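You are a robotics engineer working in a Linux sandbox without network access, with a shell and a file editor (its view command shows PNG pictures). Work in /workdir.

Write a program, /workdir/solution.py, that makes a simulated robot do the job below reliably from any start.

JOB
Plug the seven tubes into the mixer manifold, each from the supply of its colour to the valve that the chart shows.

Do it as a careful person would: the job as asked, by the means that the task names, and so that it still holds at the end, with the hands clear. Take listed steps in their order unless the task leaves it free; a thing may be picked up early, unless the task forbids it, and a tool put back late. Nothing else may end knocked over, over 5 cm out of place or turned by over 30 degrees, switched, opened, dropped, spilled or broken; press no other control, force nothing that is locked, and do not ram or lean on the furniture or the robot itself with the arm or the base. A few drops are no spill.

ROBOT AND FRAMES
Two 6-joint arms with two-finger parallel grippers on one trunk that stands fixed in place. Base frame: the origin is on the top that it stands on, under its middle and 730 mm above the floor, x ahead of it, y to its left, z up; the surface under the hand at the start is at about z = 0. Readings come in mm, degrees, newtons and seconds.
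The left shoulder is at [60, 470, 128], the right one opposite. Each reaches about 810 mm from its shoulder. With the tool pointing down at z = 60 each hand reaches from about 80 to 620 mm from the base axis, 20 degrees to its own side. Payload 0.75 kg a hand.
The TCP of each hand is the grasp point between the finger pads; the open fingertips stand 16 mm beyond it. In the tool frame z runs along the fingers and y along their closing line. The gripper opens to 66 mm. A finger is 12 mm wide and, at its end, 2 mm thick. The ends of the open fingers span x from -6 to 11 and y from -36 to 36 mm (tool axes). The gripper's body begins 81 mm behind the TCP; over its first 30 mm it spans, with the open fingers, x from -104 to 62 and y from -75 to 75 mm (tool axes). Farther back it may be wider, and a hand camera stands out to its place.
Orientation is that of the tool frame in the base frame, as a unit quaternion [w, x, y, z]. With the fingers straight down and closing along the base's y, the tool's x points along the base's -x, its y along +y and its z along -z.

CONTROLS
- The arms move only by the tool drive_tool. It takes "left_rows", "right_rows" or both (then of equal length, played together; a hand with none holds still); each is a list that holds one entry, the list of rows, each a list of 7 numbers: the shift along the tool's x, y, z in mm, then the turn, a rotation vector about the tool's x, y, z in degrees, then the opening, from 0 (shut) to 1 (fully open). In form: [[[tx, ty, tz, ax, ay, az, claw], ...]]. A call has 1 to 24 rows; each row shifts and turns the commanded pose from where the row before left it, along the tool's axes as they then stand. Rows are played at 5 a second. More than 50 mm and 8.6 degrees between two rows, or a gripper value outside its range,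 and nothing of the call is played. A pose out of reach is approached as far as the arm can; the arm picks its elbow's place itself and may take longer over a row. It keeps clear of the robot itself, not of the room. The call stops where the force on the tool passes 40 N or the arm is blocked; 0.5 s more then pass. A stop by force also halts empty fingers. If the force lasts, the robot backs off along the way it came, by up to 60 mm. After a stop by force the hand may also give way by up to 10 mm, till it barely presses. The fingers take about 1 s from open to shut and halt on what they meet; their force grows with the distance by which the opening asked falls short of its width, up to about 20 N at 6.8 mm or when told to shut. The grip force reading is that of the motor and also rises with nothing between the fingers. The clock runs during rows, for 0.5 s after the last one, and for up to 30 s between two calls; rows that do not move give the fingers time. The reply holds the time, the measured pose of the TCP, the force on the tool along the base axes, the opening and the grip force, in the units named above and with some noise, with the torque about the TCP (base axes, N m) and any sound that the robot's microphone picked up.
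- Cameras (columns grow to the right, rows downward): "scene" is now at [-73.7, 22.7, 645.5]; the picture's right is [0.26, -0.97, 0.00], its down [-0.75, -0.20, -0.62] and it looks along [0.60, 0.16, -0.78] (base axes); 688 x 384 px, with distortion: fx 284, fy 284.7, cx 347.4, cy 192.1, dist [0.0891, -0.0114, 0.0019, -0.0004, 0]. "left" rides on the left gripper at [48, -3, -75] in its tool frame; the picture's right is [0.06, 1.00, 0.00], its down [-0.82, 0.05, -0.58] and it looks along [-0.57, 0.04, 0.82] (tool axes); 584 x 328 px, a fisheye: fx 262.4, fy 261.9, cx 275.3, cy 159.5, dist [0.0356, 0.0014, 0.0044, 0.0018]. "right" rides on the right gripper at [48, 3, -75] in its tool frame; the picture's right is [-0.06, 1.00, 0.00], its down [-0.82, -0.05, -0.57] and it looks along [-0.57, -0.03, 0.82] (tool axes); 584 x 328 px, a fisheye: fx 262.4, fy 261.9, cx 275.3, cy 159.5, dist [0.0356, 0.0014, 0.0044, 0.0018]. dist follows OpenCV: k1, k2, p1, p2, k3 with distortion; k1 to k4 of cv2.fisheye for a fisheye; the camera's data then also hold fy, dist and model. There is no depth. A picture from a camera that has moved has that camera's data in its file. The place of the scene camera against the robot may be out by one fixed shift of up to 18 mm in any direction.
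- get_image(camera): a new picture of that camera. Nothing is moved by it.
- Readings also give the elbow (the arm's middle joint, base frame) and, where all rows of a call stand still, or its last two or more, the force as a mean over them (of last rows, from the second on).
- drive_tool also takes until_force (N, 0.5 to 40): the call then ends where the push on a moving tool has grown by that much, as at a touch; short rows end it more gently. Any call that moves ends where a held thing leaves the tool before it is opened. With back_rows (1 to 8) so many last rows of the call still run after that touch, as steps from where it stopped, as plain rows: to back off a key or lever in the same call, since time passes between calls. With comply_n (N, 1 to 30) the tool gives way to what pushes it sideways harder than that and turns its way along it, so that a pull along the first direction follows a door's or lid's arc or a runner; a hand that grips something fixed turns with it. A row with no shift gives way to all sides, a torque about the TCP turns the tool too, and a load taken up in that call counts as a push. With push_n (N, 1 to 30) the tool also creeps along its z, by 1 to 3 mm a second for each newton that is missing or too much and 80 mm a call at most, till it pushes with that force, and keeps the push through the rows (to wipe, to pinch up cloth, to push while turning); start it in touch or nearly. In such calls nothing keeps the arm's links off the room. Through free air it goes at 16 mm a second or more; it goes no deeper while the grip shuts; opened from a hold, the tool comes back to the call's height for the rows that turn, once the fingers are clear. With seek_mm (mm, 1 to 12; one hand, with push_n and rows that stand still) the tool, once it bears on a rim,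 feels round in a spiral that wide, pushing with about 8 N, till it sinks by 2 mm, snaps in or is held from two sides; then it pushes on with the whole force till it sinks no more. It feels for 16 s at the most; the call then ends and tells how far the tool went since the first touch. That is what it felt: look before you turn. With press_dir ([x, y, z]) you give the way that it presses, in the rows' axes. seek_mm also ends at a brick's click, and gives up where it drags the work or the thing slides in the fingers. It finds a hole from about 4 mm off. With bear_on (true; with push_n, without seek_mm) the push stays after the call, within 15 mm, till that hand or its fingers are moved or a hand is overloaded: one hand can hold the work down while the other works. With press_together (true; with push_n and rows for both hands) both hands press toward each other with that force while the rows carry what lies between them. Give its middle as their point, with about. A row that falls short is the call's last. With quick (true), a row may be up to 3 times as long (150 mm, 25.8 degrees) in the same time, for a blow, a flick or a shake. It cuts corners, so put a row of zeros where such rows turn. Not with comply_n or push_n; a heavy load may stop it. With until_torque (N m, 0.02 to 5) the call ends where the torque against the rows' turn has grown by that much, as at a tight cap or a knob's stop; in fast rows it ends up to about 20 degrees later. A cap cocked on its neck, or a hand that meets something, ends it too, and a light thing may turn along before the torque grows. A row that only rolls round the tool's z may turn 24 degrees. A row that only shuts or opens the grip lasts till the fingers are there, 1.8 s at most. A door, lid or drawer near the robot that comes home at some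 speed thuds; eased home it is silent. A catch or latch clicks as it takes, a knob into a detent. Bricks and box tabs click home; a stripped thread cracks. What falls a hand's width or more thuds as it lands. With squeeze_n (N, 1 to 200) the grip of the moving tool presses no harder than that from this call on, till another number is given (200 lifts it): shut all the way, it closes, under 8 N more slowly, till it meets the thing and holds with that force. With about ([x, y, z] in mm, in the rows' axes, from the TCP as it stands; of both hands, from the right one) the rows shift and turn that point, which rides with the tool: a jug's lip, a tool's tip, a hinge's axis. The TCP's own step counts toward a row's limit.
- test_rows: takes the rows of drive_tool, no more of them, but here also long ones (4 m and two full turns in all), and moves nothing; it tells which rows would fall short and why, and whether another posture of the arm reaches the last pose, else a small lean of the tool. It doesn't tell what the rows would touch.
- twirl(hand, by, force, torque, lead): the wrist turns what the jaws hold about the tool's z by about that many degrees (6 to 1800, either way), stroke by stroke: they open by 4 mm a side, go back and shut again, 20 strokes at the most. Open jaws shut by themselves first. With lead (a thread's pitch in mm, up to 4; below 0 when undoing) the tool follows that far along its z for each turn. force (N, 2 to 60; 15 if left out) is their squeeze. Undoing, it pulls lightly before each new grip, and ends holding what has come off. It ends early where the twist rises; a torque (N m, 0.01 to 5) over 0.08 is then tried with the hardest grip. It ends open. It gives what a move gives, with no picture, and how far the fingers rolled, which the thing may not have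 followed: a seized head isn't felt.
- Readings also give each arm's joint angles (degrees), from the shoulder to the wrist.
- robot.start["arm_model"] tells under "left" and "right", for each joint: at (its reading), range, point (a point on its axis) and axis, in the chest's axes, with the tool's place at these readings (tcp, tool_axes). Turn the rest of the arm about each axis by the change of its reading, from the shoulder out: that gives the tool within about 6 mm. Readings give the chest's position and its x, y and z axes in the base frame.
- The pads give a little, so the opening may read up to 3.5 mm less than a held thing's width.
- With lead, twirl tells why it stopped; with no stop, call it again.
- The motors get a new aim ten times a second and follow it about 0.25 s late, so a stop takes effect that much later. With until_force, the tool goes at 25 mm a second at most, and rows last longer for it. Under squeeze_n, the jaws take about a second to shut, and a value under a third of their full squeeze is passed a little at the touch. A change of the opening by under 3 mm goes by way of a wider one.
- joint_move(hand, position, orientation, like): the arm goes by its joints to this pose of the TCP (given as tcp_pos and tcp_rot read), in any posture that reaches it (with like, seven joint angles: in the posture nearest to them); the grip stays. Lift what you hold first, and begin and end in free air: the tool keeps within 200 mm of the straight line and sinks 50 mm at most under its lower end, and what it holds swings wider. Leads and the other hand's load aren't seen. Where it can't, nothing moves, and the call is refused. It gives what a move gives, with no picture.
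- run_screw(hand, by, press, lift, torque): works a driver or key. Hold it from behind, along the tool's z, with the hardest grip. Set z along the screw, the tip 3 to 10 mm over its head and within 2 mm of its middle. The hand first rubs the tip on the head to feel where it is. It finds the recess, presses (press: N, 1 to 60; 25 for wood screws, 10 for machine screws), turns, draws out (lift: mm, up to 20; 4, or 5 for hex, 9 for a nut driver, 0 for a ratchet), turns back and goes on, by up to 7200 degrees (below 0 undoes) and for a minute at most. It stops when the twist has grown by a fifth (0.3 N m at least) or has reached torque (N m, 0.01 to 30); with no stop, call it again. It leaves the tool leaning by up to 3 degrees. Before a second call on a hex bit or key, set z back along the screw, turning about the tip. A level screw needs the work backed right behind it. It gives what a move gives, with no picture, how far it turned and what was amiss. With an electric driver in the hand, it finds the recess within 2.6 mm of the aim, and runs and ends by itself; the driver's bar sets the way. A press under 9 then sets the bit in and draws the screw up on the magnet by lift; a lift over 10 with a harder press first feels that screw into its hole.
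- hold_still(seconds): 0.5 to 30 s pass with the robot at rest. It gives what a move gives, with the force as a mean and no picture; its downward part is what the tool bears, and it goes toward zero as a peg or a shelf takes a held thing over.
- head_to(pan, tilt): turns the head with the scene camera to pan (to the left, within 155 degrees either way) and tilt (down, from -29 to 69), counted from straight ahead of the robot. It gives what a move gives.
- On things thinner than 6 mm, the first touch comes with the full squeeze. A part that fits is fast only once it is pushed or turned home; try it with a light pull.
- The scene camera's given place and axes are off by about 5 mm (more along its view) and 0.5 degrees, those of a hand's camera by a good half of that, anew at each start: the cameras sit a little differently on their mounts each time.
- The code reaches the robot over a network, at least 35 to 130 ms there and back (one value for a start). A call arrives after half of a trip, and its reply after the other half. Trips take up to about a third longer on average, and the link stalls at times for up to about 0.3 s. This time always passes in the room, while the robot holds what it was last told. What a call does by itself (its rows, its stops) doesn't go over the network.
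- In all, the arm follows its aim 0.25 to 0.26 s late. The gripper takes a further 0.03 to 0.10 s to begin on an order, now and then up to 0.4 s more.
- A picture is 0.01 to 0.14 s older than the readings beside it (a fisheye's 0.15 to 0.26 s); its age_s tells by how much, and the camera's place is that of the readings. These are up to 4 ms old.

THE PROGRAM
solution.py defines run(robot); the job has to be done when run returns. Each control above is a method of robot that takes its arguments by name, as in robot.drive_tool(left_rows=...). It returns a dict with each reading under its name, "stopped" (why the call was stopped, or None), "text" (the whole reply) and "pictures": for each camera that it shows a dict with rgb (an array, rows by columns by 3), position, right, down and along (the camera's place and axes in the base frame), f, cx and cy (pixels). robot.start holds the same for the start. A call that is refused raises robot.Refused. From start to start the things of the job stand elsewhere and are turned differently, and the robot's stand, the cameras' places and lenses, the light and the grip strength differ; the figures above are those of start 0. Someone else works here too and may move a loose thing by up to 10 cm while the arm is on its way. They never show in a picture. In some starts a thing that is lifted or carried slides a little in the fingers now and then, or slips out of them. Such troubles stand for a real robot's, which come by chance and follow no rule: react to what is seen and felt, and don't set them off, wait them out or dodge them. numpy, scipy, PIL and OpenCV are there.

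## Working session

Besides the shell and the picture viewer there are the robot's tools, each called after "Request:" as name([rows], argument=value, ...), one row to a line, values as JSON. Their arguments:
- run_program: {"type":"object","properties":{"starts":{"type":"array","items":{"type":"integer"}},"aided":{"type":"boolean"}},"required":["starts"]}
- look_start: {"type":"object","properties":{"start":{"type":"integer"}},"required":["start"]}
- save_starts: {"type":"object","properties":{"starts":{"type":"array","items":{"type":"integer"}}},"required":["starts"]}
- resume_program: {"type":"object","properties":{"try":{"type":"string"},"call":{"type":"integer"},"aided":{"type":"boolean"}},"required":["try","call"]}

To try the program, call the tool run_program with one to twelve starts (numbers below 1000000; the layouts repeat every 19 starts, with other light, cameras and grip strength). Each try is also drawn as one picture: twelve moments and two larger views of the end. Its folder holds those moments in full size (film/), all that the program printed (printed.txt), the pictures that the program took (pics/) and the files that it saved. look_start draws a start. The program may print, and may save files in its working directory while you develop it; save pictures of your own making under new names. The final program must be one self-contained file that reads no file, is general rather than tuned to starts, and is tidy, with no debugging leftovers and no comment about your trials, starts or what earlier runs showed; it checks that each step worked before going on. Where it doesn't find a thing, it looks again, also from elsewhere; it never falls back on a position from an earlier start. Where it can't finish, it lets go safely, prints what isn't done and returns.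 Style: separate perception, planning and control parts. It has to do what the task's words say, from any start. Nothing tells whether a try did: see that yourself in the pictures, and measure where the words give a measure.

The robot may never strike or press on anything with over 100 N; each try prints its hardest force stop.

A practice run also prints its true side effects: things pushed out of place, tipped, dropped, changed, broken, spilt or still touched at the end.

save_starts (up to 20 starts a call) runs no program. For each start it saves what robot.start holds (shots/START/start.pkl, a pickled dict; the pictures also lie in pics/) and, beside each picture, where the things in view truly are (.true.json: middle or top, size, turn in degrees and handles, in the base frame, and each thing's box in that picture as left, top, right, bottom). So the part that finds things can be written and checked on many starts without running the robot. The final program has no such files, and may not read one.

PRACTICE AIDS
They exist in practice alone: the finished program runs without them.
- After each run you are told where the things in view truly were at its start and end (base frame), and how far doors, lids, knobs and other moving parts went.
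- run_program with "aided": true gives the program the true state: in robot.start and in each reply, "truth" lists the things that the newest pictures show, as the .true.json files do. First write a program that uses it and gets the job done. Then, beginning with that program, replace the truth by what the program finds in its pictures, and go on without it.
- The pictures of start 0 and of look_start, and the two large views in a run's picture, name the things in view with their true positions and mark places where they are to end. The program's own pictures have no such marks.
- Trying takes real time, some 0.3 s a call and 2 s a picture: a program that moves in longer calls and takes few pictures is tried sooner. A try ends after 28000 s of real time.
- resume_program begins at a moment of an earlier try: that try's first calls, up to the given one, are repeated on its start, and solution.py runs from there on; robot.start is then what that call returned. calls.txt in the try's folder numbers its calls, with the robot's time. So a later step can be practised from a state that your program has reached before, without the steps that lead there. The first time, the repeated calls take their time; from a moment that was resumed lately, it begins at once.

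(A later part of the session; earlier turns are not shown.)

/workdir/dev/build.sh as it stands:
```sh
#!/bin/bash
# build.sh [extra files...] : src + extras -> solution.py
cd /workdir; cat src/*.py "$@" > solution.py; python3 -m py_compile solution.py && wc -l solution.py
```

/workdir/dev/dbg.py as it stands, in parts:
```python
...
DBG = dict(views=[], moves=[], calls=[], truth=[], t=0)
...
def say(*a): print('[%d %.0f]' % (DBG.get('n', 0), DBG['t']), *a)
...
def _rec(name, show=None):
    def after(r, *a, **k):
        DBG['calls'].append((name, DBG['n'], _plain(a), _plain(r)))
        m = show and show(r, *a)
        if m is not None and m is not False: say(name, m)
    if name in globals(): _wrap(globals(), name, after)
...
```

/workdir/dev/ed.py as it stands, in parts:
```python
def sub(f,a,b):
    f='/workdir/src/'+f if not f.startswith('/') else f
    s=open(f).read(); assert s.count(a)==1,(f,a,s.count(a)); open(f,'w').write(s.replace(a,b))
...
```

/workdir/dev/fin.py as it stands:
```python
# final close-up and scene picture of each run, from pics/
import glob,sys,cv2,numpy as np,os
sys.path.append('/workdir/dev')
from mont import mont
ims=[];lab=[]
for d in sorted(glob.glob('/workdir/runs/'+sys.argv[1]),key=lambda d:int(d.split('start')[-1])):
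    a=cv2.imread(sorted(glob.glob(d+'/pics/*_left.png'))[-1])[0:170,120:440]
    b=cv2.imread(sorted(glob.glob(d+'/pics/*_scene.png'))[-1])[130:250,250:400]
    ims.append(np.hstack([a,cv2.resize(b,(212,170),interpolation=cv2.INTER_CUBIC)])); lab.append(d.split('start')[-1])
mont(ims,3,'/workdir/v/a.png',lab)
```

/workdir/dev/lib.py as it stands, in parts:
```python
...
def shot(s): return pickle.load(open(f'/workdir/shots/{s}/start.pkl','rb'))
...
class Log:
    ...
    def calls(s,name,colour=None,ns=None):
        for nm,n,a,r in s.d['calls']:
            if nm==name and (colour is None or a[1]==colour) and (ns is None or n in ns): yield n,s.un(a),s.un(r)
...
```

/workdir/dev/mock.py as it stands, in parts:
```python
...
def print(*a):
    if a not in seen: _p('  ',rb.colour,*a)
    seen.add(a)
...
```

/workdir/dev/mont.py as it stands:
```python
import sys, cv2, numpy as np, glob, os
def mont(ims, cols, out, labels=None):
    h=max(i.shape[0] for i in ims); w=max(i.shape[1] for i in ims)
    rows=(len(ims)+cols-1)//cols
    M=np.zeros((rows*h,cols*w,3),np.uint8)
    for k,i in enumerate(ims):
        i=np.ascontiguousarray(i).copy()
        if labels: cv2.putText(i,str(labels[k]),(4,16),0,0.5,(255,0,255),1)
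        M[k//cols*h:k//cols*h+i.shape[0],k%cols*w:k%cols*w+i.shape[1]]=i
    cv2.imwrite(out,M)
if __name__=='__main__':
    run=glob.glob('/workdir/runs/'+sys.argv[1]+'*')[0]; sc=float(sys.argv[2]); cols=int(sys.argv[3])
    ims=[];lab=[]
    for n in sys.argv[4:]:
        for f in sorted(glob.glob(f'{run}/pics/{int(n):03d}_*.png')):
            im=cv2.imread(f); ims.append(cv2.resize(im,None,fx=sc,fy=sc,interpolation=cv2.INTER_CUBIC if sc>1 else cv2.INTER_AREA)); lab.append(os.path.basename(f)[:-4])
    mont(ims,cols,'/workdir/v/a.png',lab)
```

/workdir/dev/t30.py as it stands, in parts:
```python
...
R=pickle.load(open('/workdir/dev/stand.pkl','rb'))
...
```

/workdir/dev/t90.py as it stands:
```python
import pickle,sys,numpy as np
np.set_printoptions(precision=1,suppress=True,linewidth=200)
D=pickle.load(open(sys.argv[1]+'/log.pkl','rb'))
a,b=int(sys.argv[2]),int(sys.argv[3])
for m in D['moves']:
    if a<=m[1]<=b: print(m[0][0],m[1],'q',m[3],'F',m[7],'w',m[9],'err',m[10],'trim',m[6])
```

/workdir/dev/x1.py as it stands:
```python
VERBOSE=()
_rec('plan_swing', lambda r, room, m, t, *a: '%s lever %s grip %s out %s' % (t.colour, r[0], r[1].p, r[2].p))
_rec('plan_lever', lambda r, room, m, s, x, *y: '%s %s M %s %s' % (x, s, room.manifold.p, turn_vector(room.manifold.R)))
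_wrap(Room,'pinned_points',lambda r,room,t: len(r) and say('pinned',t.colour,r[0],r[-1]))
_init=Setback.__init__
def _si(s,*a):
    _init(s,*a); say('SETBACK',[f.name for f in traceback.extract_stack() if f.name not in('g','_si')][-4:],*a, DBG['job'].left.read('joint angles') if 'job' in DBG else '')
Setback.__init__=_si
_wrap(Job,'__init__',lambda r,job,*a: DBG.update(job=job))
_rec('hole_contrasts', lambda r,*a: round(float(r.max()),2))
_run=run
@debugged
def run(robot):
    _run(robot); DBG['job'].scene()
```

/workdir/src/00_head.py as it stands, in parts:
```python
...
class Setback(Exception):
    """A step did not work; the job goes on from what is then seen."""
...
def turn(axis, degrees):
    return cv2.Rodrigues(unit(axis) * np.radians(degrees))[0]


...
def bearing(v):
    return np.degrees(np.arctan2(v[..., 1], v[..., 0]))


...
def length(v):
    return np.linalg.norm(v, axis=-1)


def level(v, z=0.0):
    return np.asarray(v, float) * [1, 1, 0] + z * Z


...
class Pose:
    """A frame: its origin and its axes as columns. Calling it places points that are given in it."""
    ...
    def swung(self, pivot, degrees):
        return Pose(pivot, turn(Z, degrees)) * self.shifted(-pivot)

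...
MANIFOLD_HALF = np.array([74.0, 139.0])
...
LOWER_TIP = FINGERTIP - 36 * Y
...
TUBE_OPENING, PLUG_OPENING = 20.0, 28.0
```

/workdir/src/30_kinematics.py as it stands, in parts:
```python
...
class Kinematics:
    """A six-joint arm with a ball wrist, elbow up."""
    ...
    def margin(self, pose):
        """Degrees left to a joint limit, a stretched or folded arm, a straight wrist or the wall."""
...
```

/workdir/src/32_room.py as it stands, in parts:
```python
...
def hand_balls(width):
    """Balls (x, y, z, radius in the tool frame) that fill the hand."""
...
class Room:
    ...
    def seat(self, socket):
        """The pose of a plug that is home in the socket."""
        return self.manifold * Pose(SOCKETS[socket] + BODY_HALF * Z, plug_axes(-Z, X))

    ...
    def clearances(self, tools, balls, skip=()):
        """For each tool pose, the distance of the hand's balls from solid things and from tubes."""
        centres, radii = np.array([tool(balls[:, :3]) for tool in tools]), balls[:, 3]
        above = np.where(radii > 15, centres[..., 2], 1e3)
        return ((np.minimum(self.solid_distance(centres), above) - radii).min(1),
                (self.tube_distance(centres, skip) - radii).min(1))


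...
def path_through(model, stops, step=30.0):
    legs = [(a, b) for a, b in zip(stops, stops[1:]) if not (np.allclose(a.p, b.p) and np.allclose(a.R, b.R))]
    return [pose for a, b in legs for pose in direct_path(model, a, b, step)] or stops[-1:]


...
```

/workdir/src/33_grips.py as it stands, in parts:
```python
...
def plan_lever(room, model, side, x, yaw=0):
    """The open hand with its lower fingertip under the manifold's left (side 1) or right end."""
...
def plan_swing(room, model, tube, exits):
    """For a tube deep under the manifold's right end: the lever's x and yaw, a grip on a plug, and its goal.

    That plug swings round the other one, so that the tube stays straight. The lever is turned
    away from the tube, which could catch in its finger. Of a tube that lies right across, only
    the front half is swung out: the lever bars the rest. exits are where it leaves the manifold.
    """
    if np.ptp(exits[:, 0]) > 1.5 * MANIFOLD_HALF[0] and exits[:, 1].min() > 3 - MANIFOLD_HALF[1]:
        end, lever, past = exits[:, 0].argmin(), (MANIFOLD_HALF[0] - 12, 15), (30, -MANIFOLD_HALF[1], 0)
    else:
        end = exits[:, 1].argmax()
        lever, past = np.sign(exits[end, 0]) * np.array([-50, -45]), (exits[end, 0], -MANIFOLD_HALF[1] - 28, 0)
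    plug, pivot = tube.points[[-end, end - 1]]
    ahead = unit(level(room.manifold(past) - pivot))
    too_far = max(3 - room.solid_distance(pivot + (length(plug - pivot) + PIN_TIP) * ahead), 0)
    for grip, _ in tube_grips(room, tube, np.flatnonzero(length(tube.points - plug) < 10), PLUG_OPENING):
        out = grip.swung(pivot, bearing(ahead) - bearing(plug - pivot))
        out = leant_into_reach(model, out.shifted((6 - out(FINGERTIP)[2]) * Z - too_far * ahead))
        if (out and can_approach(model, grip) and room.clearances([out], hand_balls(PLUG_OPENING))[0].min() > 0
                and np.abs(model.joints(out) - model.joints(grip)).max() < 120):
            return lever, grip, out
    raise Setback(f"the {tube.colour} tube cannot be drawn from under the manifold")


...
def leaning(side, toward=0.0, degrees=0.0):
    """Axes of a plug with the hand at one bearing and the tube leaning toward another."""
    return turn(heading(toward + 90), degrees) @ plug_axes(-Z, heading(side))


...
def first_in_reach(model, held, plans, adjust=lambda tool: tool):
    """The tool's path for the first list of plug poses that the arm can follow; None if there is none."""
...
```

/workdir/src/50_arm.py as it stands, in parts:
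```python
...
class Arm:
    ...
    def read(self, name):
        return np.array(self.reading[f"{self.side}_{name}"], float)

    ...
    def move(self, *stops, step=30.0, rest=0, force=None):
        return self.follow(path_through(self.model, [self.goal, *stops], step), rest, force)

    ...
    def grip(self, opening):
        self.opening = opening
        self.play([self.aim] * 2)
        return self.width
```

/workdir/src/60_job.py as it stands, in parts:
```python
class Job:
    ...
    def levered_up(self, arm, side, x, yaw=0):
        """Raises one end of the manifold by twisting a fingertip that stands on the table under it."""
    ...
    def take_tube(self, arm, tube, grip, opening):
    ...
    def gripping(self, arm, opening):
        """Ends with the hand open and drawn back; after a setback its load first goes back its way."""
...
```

```bash
cd /workdir; grep -n "def swung" -A5 src/00_head.py; cat > dev/t94.py <<'EOF'
exec(open('dev/lib.py').read())
np.set_printoptions(precision=0,suppress=True)
K=Kinematics(shot(0),'right'); KL=Kinematics(shot(0),'left'); B=hand_balls(66); big=B[:,3]>15; BL=hand_balls(14)
for name in ('062_start7684','062_start7627','054_start5'):
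    L=Log(name)
    for n,a,r in L.calls('plan_swing'):
        room=a[0]; lever,grip,out=r; print(name,n,lever,'left x bearing',bearing(grip.R[:,0]).round(),bearing(out.R[:,0]).round(), out.p, room.chart.R[:,2]*10)
        path=path_through(KL,[grip,out],10)
        for yaw in ((15,10,5,0,-10) if lever[0]>0 else (lever[1],)):
            lv=plan_lever(room,K,-1,lever[0],yaw)
            T=[lv*Pose(np.zeros(3),np.eye(3)).swung(LOWER_TIP-5*X,t) for t in (0,10,20,25,30,35,40)]
            hh=[min((length(t(B[:,:3])[:,None]-p(BL[:,:3]))-B[:,None,3]-BL[:,3]).min() for p in path) for t in (T[0],T[-1])]
            print('  yaw',yaw,room.clearances(T,B[big])[0],'hands',np.array(hh),'margin',np.array([K.margin(t) for t in (T[0],T[-1])]))
EOF
python3 dev/t94.py
```

```text
107:    def swung(self, pivot, degrees):
108-        return Pose(pivot, turn(Z, degrees)) * self.shifted(-pivot)
109-
110-    def backed(self, distance):
111-        return self.shifted(-distance * self.R[:, 2])
112-
062_start7684 42 [np.float64(62.0), 15] left x bearing -180.0 -146.0 [268. -17.  23.] [-9. -0.  5.]
  yaw 15 [ 6.  8.  3. -1. -4. -6. -5.] hands [22. 28.] margin [22. 18.]
  yaw 10 [ 6.  8. 10.  7.  6.  6.  7.] hands [21. 24.] margin [25. 21.]
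  yaw 5 [ 6.  8. 10. 11. 12. 13. 14.] hands [19. 20.] margin [27. 23.]
  yaw 0 [ 6.  8. 10. 11. 12. 13. 14.] hands [15. 16.] margin [24. 25.]
  yaw -10 [ 6.  8. 10. 11. 12. 13. 14.] hands [6. 8.] margin [13. 15.]
062_start7684 79 [-50. -45.] left x bearing 45.0 17.0 [478.  46.  23.] [-9. -0.  5.]
  yaw -45.0 [ 6.  7.  9. 10. 11. 12. 12.] hands [72. 49.] margin [17. 16.]
062_start7627 42 [np.float64(62.0), 15] left x bearing 180.0 -146.0 [263. -18.  23.] [-9.  0.  5.]
  yaw 15 [  6.   6.  -5.  -9. -11. -12. -10.] hands [23. 28.] margin [23. 19.]
  yaw 10 [ 6.  8.  3.  0. -0.  0.  2.] hands [21. 24.] margin [25. 22.]
  yaw 5 [ 6.  8. 10. 11. 11. 12. 14.] hands [19. 20.] margin [27. 24.]
  yaw 0 [ 6.  8. 10. 11. 12. 13. 14.] hands [15. 16.] margin [23. 26.]
  yaw -10 [ 6.  8. 10. 11. 12. 13. 14.] hands [6. 8.] margin [13. 15.]
062_start7627 83 [-50. -45.] left x bearing 47.0 17.0 [469.  42.  23.] [-9.  0.  5.]
  yaw -45.0 [ 6.  7.  9. 10. 11. 12. 12.] hands [68. 46.] margin [18. 17.]
054_start5 648 [np.float64(62.0), 15] left x bearing -172.0 -137.0 [207. -45.  23.] [-9.  0.  5.]
  yaw 15 [ 5.  6.  8.  9. 10. 11. 10.] hands [38. 44.] margin [31. 31.]
  yaw 10 [ 5.  6.  8.  9. 10. 11. 13.] hands [34. 40.] margin [26. 28.]
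  yaw 5 [ 5.  6.  8.  9. 10. 11. 13.] hands [31. 36.] margin [21. 23.]
  yaw 0 [ 5.  6.  8.  9. 10. 11. 13.] hands [26. 33.] margin [17. 19.]
  yaw -10 [ 5.  6.  8.  9. 10. 11. 13.] hands [16. 26.] margin [ 9. 11.]
```

```bash
cd /workdir; python3 - <<'EOF'
exec(open('dev/ed.py').read())
import inspect
sub('33_grips.py' if 'src/' in open('dev/ed.py').read() else 'src/33_grips.py','(MANIFOLD_HALF[0] - 12, 15)','(MANIFOLD_HALF[0] - 12, 5)')
EOF
cat dev/ed.py; grep -n "MANIFOLD_HALF\[0\] - 12" src/33_grips.py; grep -h find_hanging_plug runs/05[4-7]*/printed.txt | awk '{print $5}' | sort -n | uniq -c | awk '{printf "%s:%s ",$2,$1}'; cat dev/t84.py
```

```text
def sub(f,a,b):
    f='/workdir/src/'+f if not f.startswith('/') else f
    s=open(f).read(); assert s.count(a)==1,(f,a,s.count(a)); open(f,'w').write(s.replace(a,b))
def cut(f,a,b,new=''):
    p='/workdir/src/'+f; s=open(p).read(); i=s.index(a); j=s.index(b,i); open(p,'w').write(s[:i]+new+s[j:])
155:        end, lever, past = exits[:, 0].argmin(), (MANIFOLD_HALF[0] - 12, 5), (30, -MANIFOLD_HALF[1], 0)
123:1 129:1 130:1 132:1 136:1 138:1 143:3 146:1 150:1 151:3 152:2 153:1 155:2 156:1 157:1 158:2 159:4 160:2 161:3 162:2 163:1 166:4 167:2 168:4 169:2 170:4 171:2 172:3 173:5 174:3 175:1 176:5 177:1 178:4 179:4 180:5 181:8 182:6 183:4 184:2 185:1 186:1 187:2 188:6 189:5 190:4 191:2 193:2 194:4 195:2 196:3 197:3 198:1 202:2 206:1 208:1 209:1 210:3 211:1 213:1 221:1 224:2 225:1 235:1 exec(open('dev/lib.py').read())
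from multiprocessing import Pool
K=Kinematics(shot(0),'left'); RM=dict(rooms()); AZ=range(30,301,10)
def case(a):
    s,c,az=a; room=copy.deepcopy(RM[s])
    for o in COLOURS[COLOURS.index(c)+1:]:
        room.courses[o]=bent_tube(room.seat(room.socket_of(o,0)),room.seat(room.socket_of(o,1)))
    sup=room.seat(room.socket_of(c,0)); seat=room.seat(room.socket_of(c,1))
    for z in range(38,200,4):
        tilt=42+(z-38)*0.32
        plug=Pose(level(sup.p+162*heading(az),z),plug_axes(np.sin(np.radians(tilt))*heading(az)-np.cos(np.radians(tilt))*Z))
        co=bent_tube(sup,plug)
        if room.solid_distance(plug([25*Z,11*Z-7*X])).min()>2 and room.tube_distance(co[20:]).min()>1: break
    else: return 'x'
    room.courses[c]=co
    side=plan_hanging_grip(room,K,c,plug,sup)
    if side is None: return 'G'
    plug=Pose(plug.p,plug_axes(plug.R[:,2],side)); tool=plug*AIR_GRIP; held=AIR_GRIP.inverse()
    try: sd,path=plan_way(room,K,c,seat,held,valve_sides(K,tool),partial(plan_arch,K,held,plug,sup,seat))
    except Setback: return 'P' if K.joints(tool)[5]<0 else 'Q'
    if room.clearances(path,hand_balls(14))[0].min()<0: return 'C'
    return '.' if sd>150 else 'o'
if __name__=='__main__':
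    print(' '*10+''.join(str(a//100) for a in AZ)); print(' '*10+''.join(str(a//10%10) for a in AZ))
    with Pool(os.cpu_count()) as P:
        for c in COLOURS:
            print('%-8s'%c,*['%2d'%s*0+' '+''.join(P.map(case,[(s,c,a) for a in AZ])) for s in (0,5,6,9,4)])
```

```bash
cd /workdir; diff -r keep/src_057 src | grep -c '^[<>]'; grep -n "MANIFOLD_HALF\[0\] - 12" src/33_grips.py; grep -n "def draw" src/50_arm.py; sed -n 239,248p src/60_job.py; ls runs | tail -3
```

```text
45
155:        end, lever, past = exits[:, 0].argmin(), (MANIFOLD_HALF[0] - 12, 5), (30, -MANIFOLD_HALF[1], 0)
    def swing_out(self, views, traced):
        tube = straightened(views, traced)
        under = next(points for points in map(self.room.pinned_points, (tube, traced)) if len(points))
        lever, grip, out = plan_swing(self.room, self.left.model, tube, under[[0, -1]])
        self.park(self.right)
        with self.gripping(self.left, PLUG_OPENING):
            self.take_tube(self.left, tube, grip, PLUG_OPENING)
            with self.levered_up(self.right, -1, *lever):
                self.left.move(out, step=5)

062_start7684
062_start7703
062_start7722
```

```bash
cd /workdir; python3 - <<'EOF'
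exec(open('dev/ed.py').read())
sub('60_job.py','''        with self.gripping(self.left, PLUG_OPENING):
            self.take_tube(self.left, tube, grip, PLUG_OPENING)
            with self.levered_up(self.right, -1, *lever):
                self.left.move(out, step=5)
''','''        with self.gripping(self.left, PLUG_OPENING) as way:
            self.take_tube(self.left, tube, grip, PLUG_OPENING)
            way.append(grip)
            with self.levered_up(self.right, -1, *lever):
                for pose in path_through(self.left.model, [grip, out], step=10):
                    self.left.move(pose, step=5)
                    if length(level(self.left.read("contact_force"))) > 15:
                        raise Setback(f"the {tube.colour} tube is still held fast")
''')
EOF
cat > dev/x10.py <<'EOF'
# the tube is made to lean toward another bearing as its first plug goes in
_pr=plan_raise
_AZ=[]
def plan_raise(model, held, start, seat, side):
    if not _AZ: _AZ.append(np.random.default_rng(int(DBG['job'].robot.start['pictures']['scene']['rgb'].sum())))
    az=float(_AZ[0].choice([90,100,110,120,120,235,245]))
    path=first_in_reach(model, held, (
        [start, Pose(start.p + [15, -40, 110], turn(Z, yaw) @ start.R),
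         Pose(np.array([max(start.p[0] + 60, 260), y, 200]), leaning(62, toward, 55)),
         Pose(np.array([seat.p[0] - 40, min(seat.p[1], y + 100), 230]), leaning(side + 10, 175, 35)),
         Pose(level(seat.p, 200), leaning(side, az, 30)),
         Pose(level(seat.p, 140), leaning(side, az, 22)), Pose(seat.p + 55 * Z, leaning(side, az, 10))]
        for yaw, toward, y in product((-10, -25, 0), (205, 220, 235), (120, 60))))
    say('FORCED',az,bool(path))
    return path or _pr(model, held, start, seat, side)
_rec('plan_way', lambda r, room, m, c, seat, *a: '%s side %s' % (c, r[0]))
_rec('plan_hanging_grip')
EOF
bash dev/build.sh dev/dbg.py dev/x1.py dev/x10.py
```

```text
2057 solution.py
```

Request:
run_program(starts=[57000,7608,33,25,21,28], aided=true)

```text
start 57000: the program ran to its end; ended at 1038 s after 654 calls; force stops 0; side effects: none; picture: runs/063_start57000/film.png
truly, at the start (base frame, mm): brown tube middle [448.0, 405.0, 5.0]; brown plug middle [327.0, 399.0, 7.0], turned 94.0 degrees; brown plug middle [570.0, 409.0, 7.0], turned 91.0 degrees; white tube middle [261.0, -110.0, 5.0]; white plug middle [140.0, -128.0, 7.0], turned 98.0 degrees; white plug middle [382.0, -93.0, 7.0], turned 98.0 degrees; yellow tube middle [481.0, 481.0, 5.0]; yellow plug middle [359.0, 475.0, 7.0], turned 93.0 degrees; yellow plug middle [603.0, 487.0, 7.0], turned 93.0 degrees; green tube middle [349.0, -2.0, 5.0]; green plug middle [227.0, 1.0, 7.0], turned 89.0 degrees; green plug middle [471.0, -5.0, 7.0], turned 89.0 degrees; orange tube middle [366.0, 370.0, 5.0]; orange plug middle [244.0, 368.0, 7.0], turned 91.0 degrees; orange plug middle [488.0, 373.0, 7.0], turned 91.0 degrees; blue tube middle [369.0, -52.0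, 5.0]
truly, at the end (base frame, mm): brown tube middle [401.0, 251.0, 104.0]; brown plug middle [366.0, 212.0, 40.0], turned 147.0 degrees; brown plug middle [436.0, 289.0, 40.0], turned -43.0 degrees; white tube middle [395.0, 268.0, 105.0]; white plug middle [437.0, 251.0, 40.0], turned -173.0 degrees; white plug middle [363.0, 288.0, 40.0], turned -79.0 degrees; yellow tube middle [404.0, 195.0, 106.0]; yellow plug middle [367.0, 173.0, 41.0], turned -177.0 degrees; yellow plug middle [438.0, 213.0, 40.0], turned -45.0 degrees; green tube middle [405.0, 211.0, 103.0]; green plug middle [439.0, 176.0, 40.0], turned 43.0 degrees; green plug middle [365.0, 249.0, 41.0], turned 178.0 degrees; orange tube middle [406.0, 100.0, 105.0]; orange plug middle [371.0, 60.0, 40.0], turned -166.0 degrees; orange plug middle [440.0, 137.0, 40.0], turned -38.0 degrees; blue tube middle [401.0, 117.0, 105.0]

start 7608: the program ran to its end; ended at 1326 s after 840 calls; force stops 0; side effects: none; picture: runs/063_start7608/film.png
truly, at the start (base frame, mm): brown tube middle [220.0, 338.0, 6.0]; brown plug middle [109.0, 288.0, 7.0], turned 114.0 degrees; brown plug middle [331.0, 388.0, 8.0], turned 115.0 degrees; white tube middle [267.0, -118.0, 6.0]; white plug middle [160.0, -176.0, 7.0], turned 118.0 degrees; white plug middle [374.0, -58.0, 8.0], turned 120.0 degrees; yellow tube middle [409.0, 530.0, 5.0]; yellow plug middle [287.0, 522.0, 7.0], turned 94.0 degrees; yellow plug middle [531.0, 538.0, 7.0], turned 94.0 degrees; green tube middle [329.0, 115.0, 6.0]; green plug middle [207.0, 115.0, 21.0], turned 89.0 degrees; green plug middle [453.0, 115.0, 18.0], turned 94.0 degrees; orange tube middle [315.0, 374.0, 5.0]; orange plug middle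 [193.0, 379.0, 7.0], turned 88.0 degrees; orange plug middle [437.0, 369.0, 7.0], turned 88.0 degrees; blue tube middle [331.0, -79.0, 5.0]
truly, at the end (base frame, mm): brown tube middle [336.0, 273.0, 104.0]; brown plug middle [297.0, 235.0, 40.0], turned 167.0 degrees; brown plug middle [372.0, 307.0, 40.0], turned -45.0 degrees; white tube middle [333.0, 291.0, 105.0]; white plug middle [371.0, 270.0, 40.0], turned 179.0 degrees; white plug middle [300.0, 311.0, 40.0], turned 41.0 degrees; yellow tube middle [333.0, 215.0, 106.0]; yellow plug middle [295.0, 197.0, 40.0], turned -108.0 degrees; yellow plug middle [369.0, 232.0, 40.0], turned -44.0 degrees; green tube middle [337.0, 233.0, 103.0]; green plug middle [368.0, 194.0, 41.0], turned 178.0 degrees; green plug middle [298.0, 273.0, 41.0], turned 42.0 degrees; orange tube middle [329.0, 121.0, 105.0]; orange plug middle [291.0, 84.0, 40.0], turned -91.0 degrees; orange plug middle [365.0, 155.0, 40.0], turned -43.0 degrees; blue tube middle [325.0, 139.0, 105.0]

start 33: the program ran to its end; ended at 1301 s after 808 calls; force stops 0; side effects: none; picture: runs/063_start33/film.png
truly, at the start (base frame, mm): brown tube middle [288.0, 309.0, 30.0]; brown plug middle [224.0, 210.0, 11.0], turned 138.0 degrees; brown plug middle [355.0, 407.0, 11.0], turned 152.0 degrees; white tube middle [405.0, -131.0, 5.0]; white plug middle [284.0, -126.0, 7.0], turned 87.0 degrees; white plug middle [527.0, -137.0, 7.0], turned 87.0 degrees; yellow tube middle [307.0, 474.0, 5.0]; yellow plug middle [192.0, 433.0, 7.0], turned 110.0 degrees; yellow plug middle [422.0, 516.0, 7.0], turned 110.0 degrees; green tube middle [375.0, 18.0, 24.0]; green plug middle [266.0, 69.0, 43.0], turned 67.0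 degrees; green plug middle [486.0, -30.0, 9.0], turned 69.0 degrees; orange tube middle [382.0, 397.0, 5.0]; orange plug middle [261.0, 406.0, 8.0], turned 84.0 degrees; orange plug middle [504.0, 390.0, 7.0], turned 88.0 degrees; blue tube middle [362.0, 10.0, 4.0]
truly, at the end (base frame, mm): brown tube middle [351.0, 281.0, 105.0]; brown plug middle [311.0, 244.0, 40.0], turned 92.0 degrees; brown plug middle [386.0, 317.0, 40.0], turned 2.0 degrees; white tube middle [346.0, 299.0, 105.0]; white plug middle [385.0, 279.0, 40.0], turned -178.0 degrees; white plug middle [314.0, 320.0, 40.0], turned -69.0 degrees; yellow tube middle [349.0, 223.0, 106.0]; yellow plug middle [310.0, 206.0, 41.0], turned -74.0 degrees; yellow plug middle [383.0, 241.0, 40.0], turned -43.0 degrees; green tube middle [351.0, 242.0, 103.0]; green plug middle [382.0, 203.0, 41.0], turned -138.0 degrees; green plug middle [312.0, 282.0, 40.0], turned -14.0 degrees; orange tube middle [344.0, 130.0, 105.0]; orange plug middle [306.0, 93.0, 41.0], turned -165.0 degrees; orange plug middle [380.0, 165.0, 40.0], turned -43.0 degrees; blue tube middle [341.0, 146.0, 105.0]

start 25: the program ran to its end; ended at 1099 s after 692 calls; force stops 0; side effects: none; picture: runs/063_start25/film.png
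truly, at the start (base frame, mm): brown tube middle [385.0, 415.0, 5.0]; brown plug middle [263.0, 415.0, 7.0], turned 90.0 degrees; brown plug middle [507.0, 415.0, 7.0], turned 90.0 degrees; white tube middle [422.0, -111.0, 5.0]; white plug middle [301.0, -96.0, 7.0], turned 83.0 degrees; white plug middle [543.0, -127.0, 7.0], turned 83.0 degrees; yellow tube middle [307.0, 477.0, 5.0]; yellow plug middle [191.0, 438.0, 7.0], turned 108.0 degrees; yellow plug middle [423.0, 514.0, 7.0], turned 108.0 degrees; green tube middle [358.0, -5.0, 5.0]; green plug middle [236.0, -7.0, 7.0], turned 91.0 degrees; green plug middle [480.0, -3.0, 7.0], turned 91.0 degrees; orange tube middle [388.0, 354.0, 5.0]; orange plug middle [266.0, 348.0, 7.0], turned 92.0 degrees; orange plug middle [510.0, 359.0, 7.0], turned 92.0 degrees; blue tube middle [463.0, -74.0, 5.0]
truly, at the end (base frame, mm): brown tube middle [434.0, 263.0, 105.0]; brown plug middle [395.0, 226.0, 41.0], turned -111.0 degrees; brown plug middle [473.0, 295.0, 40.0], turned -28.0 degrees; white tube middle [433.0, 279.0, 105.0]; white plug middle [470.0, 257.0, 40.0], turned -164.0 degrees; white plug middle [401.0, 302.0, 40.0], turned -47.0 degrees; yellow tube middle [431.0, 206.0, 106.0]; yellow plug middle [391.0, 188.0, 40.0], turned 165.0 degrees; yellow plug middle [467.0, 219.0, 40.0], turned -30.0 degrees; green tube middle [434.0, 223.0, 103.0]; green plug middle [464.0, 182.0, 40.0], turned -165.0 degrees; green plug middle [398.0, 264.0, 40.0], turned -46.0 degrees; orange tube middle [422.0, 108.0, 105.0]; orange plug middle [382.0, 75.0, 40.0], turned -150.0 degrees; orange plug middle [460.0, 143.0, 41.0], turned -75.0 degrees; blue tube middle [418.0, 126.0, 105.0]

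start 21: the program ran to its end; ended at 1088 s after 716 calls; force stops 0; side effects: none; picture: runs/063_start21/film.png
truly, at the start (base frame, mm): brown tube middle [285.0, 392.0, 24.0]; brown plug middle [223.0, 496.0, 8.0], turned -149.0 degrees; brown plug middle [345.0, 287.0, 42.0], turned -151.0 degrees; white tube middle [340.0, -124.0, 5.0]; white plug middle [221.0, -99.0, 7.0], turned 78.0 degrees; white plug middle [460.0, -149.0, 7.0], turned 78.0 degrees; yellow tube middle [305.0, 405.0, 11.0]; yellow plug middle [199.0, 345.0, 8.0], turned -61.0 degrees; yellow plug middle [410.0, 467.0, 7.0], turned -59.0 degrees; green tube middle [389.0, 1.0, 5.0]; green plug middle [267.0, 5.0, 7.0], turned 88.0 degrees; green plug middle [510.0, -3.0, 7.0], turned 88.0 degrees; orange tube middle [367.0, 387.0, 6.0]; orange plug middle [245.0, 392.0, 8.0], turned -4.0 degrees; orange plug middle [489.0, 375.0, 8.0], turned 174.0 degrees; blue tube middle [288.0, -24.0, 5.0]
truly, at the end (base frame, mm): brown tube middle [384.0, 268.0, 105.0]; brown plug middle [415.0, 308.0, 41.0], turned 94.0 degrees; brown plug middle [350.0, 227.0, 41.0], turned 80.0 degrees; white tube middle [378.0, 287.0, 105.0]; white plug middle [418.0, 270.0, 41.0], turned -178.0 degrees; white plug middle [343.0, 302.0, 40.0], turned 22.0 degrees; yellow tube middle [388.0, 213.0, 106.0]; yellow plug middle [352.0, 189.0, 40.0], turned -149.0 degrees; yellow plug middle [421.0, 232.0, 40.0], turned 0.0 degrees; green tube middle [389.0, 230.0, 103.0]; green plug middle [424.0, 194.0, 40.0], turned -180.0 degrees; green plug middle [346.0, 264.0, 41.0], turned -23.0 degrees; orange tube middle [395.0, 118.0, 105.0]; orange plug middle [361.0, 76.0, 41.0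], turned 166.0 degrees; orange plug middle [427.0, 156.0, 40.0], turned 3.0 degrees; blue tube middle [390.0, 133.0, 105.0]

start 28: the program ran to its end; ended at 1057 s after 676 calls; force stops 0; side effects: none; picture: runs/063_start28/film.png
truly, at the start (base frame, mm): brown tube middle [268.0, 371.0, 5.0]; brown plug middle [147.0, 356.0, 7.0], turned 97.0 degrees; brown plug middle [389.0, 387.0, 7.0], turned 97.0 degrees; white tube middle [457.0, -84.0, 5.0]; white plug middle [335.0, -87.0, 7.0], turned 91.0 degrees; white plug middle [579.0, -81.0, 7.0], turned 91.0 degrees; yellow tube middle [333.0, 509.0, 5.0]; yellow plug middle [211.0, 511.0, 7.0], turned 89.0 degrees; yellow plug middle [455.0, 506.0, 7.0], turned 89.0 degrees; green tube middle [372.0, 9.0, 5.0]; green plug middle [250.0, 3.0, 7.0], turned 93.0 degrees; green plug middle [493.0, 15.0, 7.0], turned 93.0 degrees; orange tube middle [352.0, 402.0, 5.0]; orange plug middle [232.0, 421.0, 7.0], turned 81.0 degrees; orange plug middle [473.0, 384.0, 7.0], turned 81.0 degrees; blue tube middle [266.0, -49.0, 5.0]
truly, at the end (base frame, mm): brown tube middle [355.0, 263.0, 105.0]; brown plug middle [309.0, 235.0, 41.0], turned 135.0 degrees; brown plug middle [399.0, 289.0, 40.0], turned -42.0 degrees; white tube middle [352.0, 280.0, 105.0]; white plug middle [389.0, 252.0, 40.0], turned -135.0 degrees; white plug middle [329.0, 309.0, 40.0], turned -142.0 degrees; yellow tube middle [342.0, 208.0, 106.0]; yellow plug middle [299.0, 199.0, 40.0], turned 137.0 degrees; yellow plug middle [379.0, 216.0, 40.0], turned -44.0 degrees; green tube middle [346.0, 224.0, 103.0]; green plug middle [369.0, 179.0, 40.0], turned -135.0 degrees; green plug middle [319.0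, 272.0, 40.0], turned -90.0 degrees; orange tube middle [314.0, 115.0, 105.0]; orange plug middle [269.0, 89.0, 40.0], turned 61.0 degrees; orange plug middle [358.0, 142.0, 40.0], turned 49.0 degrees; blue tube middle [313.0, 134.0, 105.0]
```

```bash
cd /workdir; for d in runs/063*; do echo "== $d"; grep -E "FORCED|find_hanging_plug|plan_way|Setback|thud|All seven|Not done" $d/printed.txt | awk '/FORCED/{printf "F%d ",$4;next} /find_hanging/{printf "az%s ",$5;next} /plan_way/{printf "%s:%s | ",substr($4,1,2),$6;next} {print}'; done; python3 dev/t90.py runs/063_start7608 62 82 | cut -c1-110; python3 dev/fin.py '063*'
```

```text
== runs/063_start21
F110 re:45 | az160 re:180 | F235 bl:45 | az172 bl:180 | F110 or:45 | az159 or:180 | F110 gr:45 | az159 gr:180 | F235 ye:45 | az204 ye:180 | F235 wh:45 | az194 wh:190 | F235 br:45 | az179 br:180 | All seven tubes are plugged in as the chart shows.
== runs/063_start25
F90 re:55 | az150 re:180 | F110 bl:55 | az136 bl:180 | F90 or:55 | az140 or:180 | F120 gr:60 | az159 gr:180 | F100 ye:60 | az148 ye:180 | F110 wh:60 | az159 wh:180 | F235 br:60 | az215 br:180 | All seven tubes are plugged in as the chart shows.
== runs/063_start28
F90 re:45 | az159 re:180 | F120 bl:45 | az149 bl:180 | F110 or:45 | az135 or:180 | F100 gr:45 | az159 gr:180 | F120 ye:45 | az141 ye:180 | F110 wh:45 | az137 wh:190 | F110 br:45 | az138 br:180 | All seven tubes are plugged in as the chart shows.
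== runs/063_start33
F120 re:45 | az173 re:180 | F120 bl:45 | az161 bl:180 | F90 or:45 | az149 or:180 | F235 gr:45 | az202 gr:190 | F235 ye:45 | az230 ye:180 | F90 wh:45 | az143 wh:200 | F100 br:45 | az154 br:180 | All seven tubes are plugged in as the chart shows.
== runs/063_start57000
F120 re:50 | az166 re:180 | F245 bl:50 | az176 bl:180 | F90 or:50 | az152 or:180 | F245 gr:45 | az231 gr:180 | F120 ye:45 | az155 ye:180 | F90 wh:50 | az141 wh:180 | F110 br:45 | az148 br:180 | All seven tubes are plugged in as the chart shows.
== runs/063_start7608
F100 re:45 | az140 re:180 | F120 bl:45 | az151 bl:180 | F245 or:45 | az212 or:180 | F245 gr:45 | az241 gr:180 | F235 ye:45 | az206 ye:180 | F235 wh:45 | az199 wh:200 | F120 br:45 | az162 br:180 | All seven tubes are plugged in as the chart shows.
r 62 q [ 45.9  41.7  81.8  74.9  38.7 -10.9] F [ 0.3 -1.1  3. ] w 65.8 err [2.5 0.4 2. ] trim [0.5 1.  3.4]
r 63 q [ 45.9  41.7  82.   75.3  38.7 -11.3] F [0.1 1.6 4.3] w 65.2 err [2.6 0.2 2.2] trim [0.5 1.  3.4]
r 64 q [ 45.9  41.7  82.   75.3  38.7 -11.3] F [-0.1  0.4  4.7] w 65.2 err [2.6 0.2 2.7] trim [0.5 1.  3.4]
r 65 q [ 45.9  41.7  82.   75.3  38.7 -11.3] F [-0.9 -0.7  5.3] w 65.2 err [2.6 0.2 3.2] trim [0.5 1.  3.4]
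r 66 q [46.4 42.7 79.9 74.1 38.9 -9.4] F [-3.3 -3.6  2.5] w 65.8 err [2.8 0.6 3.4] trim [0.5 1.  3.4]
r 67 q [46.6 42.8 79.8 74.3 38.7 -9.5] F [-2.8 -6.2  4.2] w 65.8 err [2.1 1.3 3.5] trim [0.5 1.  3.4]
r 68 q [46.7 43.  79.4 74.  38.9 -9.2] F [-3.5 -6.4  4.3] w 65.8 err [2.1 1.6 3.5] trim [0.5 1.  3.4]
r 69 q [46.7 43.1 79.3 73.8 38.8 -8.9] F [-3.7 -6.5  4.6] w 66.1 err [2.  1.2 3.3] trim [0.5 1.  3.4]
r 70 q [46.8 43.1 79.1 73.4 38.7 -8.2] F [-5.  -7.1  3.5] w 66.1 err [2.2 0.3 3.2] trim [0.5 1.  3.4]
r 71 q [46.8 43.1 79.1 73.4 38.7 -8.2] F [-3.2 -8.7  3.3] w 66.1 err [ 2.3 -0.6  3.2] trim [0.5 1.  3.4]
r 72 q [46.8 43.2 78.8 73.1 38.7 -7.4] F [ -7.2 -12.6   5.9] w 66.1 err [ 3.  -1.2  3.4] trim [0.5 1.  3.4]
r 73 q [44.6 46.4 73.7 70.5 41.2 32.9] F [-3.9 -8.9  4. ] w 66.1 err [ 2.7 -2.1  4.1] trim [0.5 1.  3.4]
l 74 q [ 64.6  19.6 105.4   1.1  57.8  65.5] F [-0.6  2.9  0.3] w 13.6 err [-0.   0.3  0.2] trim [-1.5 -3.1  1
l 75 q [ 64.7  21.2 102.8   1.3  58.7  67.8] F [-0.7  3.4  0.6] w 13.6 err [ 0.8 -0.5 -0.5] trim [-1.5 -3.1  1
l 76 q [ 64.9  22.5 100.5   1.   59.6  70.7] F [-1.7  3.2 -0.3] w 13.6 err [ 0.7  0.2 -0. ] trim [-1.5 -3.1  1
l 77 q [65.  24.1 97.7  1.1 60.8 73.2] F [-0.9  3.9  1. ] w 13.6 err [ 0.7 -0.  -0.7] trim [-1.5 -3.1  1.6]
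l 78 q [65.1 25.7 95.   1.2 62.  75.6] F [-1.9  4.3  0.5] w 13.6 err [ 0.5  0.2 -1.2] trim [-1.5 -3.1  1.6]
l 79 q [65.1 27.2 92.5  1.4 62.9 77.8] F [-1.5  3.7  0.8] w 13.6 err [ 1.1  0.4 -1.5] trim [-1.5 -3.1  1.6]
l 80 q [65.5 28.9 89.4  1.1 64.6 80.8] F [-1.8  3.7  0.3] w 13.6 err [ 0.6  0.1 -1.2] trim [-1.5 -3.1  1.6]
l 81 q [65.5 30.5 86.4  1.3 65.8 83.1] F [-2.9  4.1  1.3] w 13.6 err [ 1.   0.1 -1.3] trim [-1.5 -3.1  1.6]
l 82 q [65.7 32.2 83.3  1.2 67.2 85.9] F [-1.6  3.9 -0.7] w 13.6 err [ 1.   0.1 -1.1] trim [-1.5 -3.1  1.6]
```

View /workdir/v/a.png

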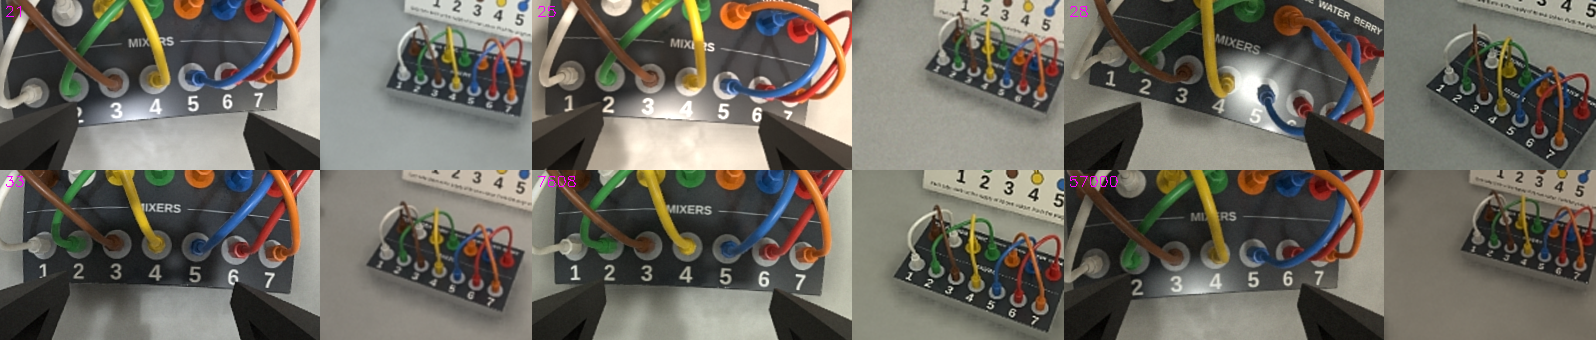

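```bash
cd /workdir; python3 - <<'EOF'
exec(open('dev/ed.py').read())
sub('/workdir/dev/x10.py','[90,100,110,120,120,235,245]','[10,25,40,55,70]')
sub('/workdir/dev/x10.py','''         Pose(level(seat.p, 200), leaning(side, az, 30)),
         Pose(level(seat.p, 140), leaning(side, az, 22)),''','''         Pose(level(seat.p, 230)-40*X, leaning(side, 100, 40)),
         Pose(level(seat.p, 220)-40*X, leaning(side, az, lean)),
         Pose(level(seat.p, 160), leaning(side, az, 22)),''')
sub('/workdir/dev/x10.py','for yaw, toward, y in product((-10, -25, 0),','for lean, yaw, toward, y in product((45,35),(-10, -25, 0),')
EOF
bash dev/build.sh dev/dbg.py dev/x1.py dev/x10.py
```

```text
2058 solution.py
```

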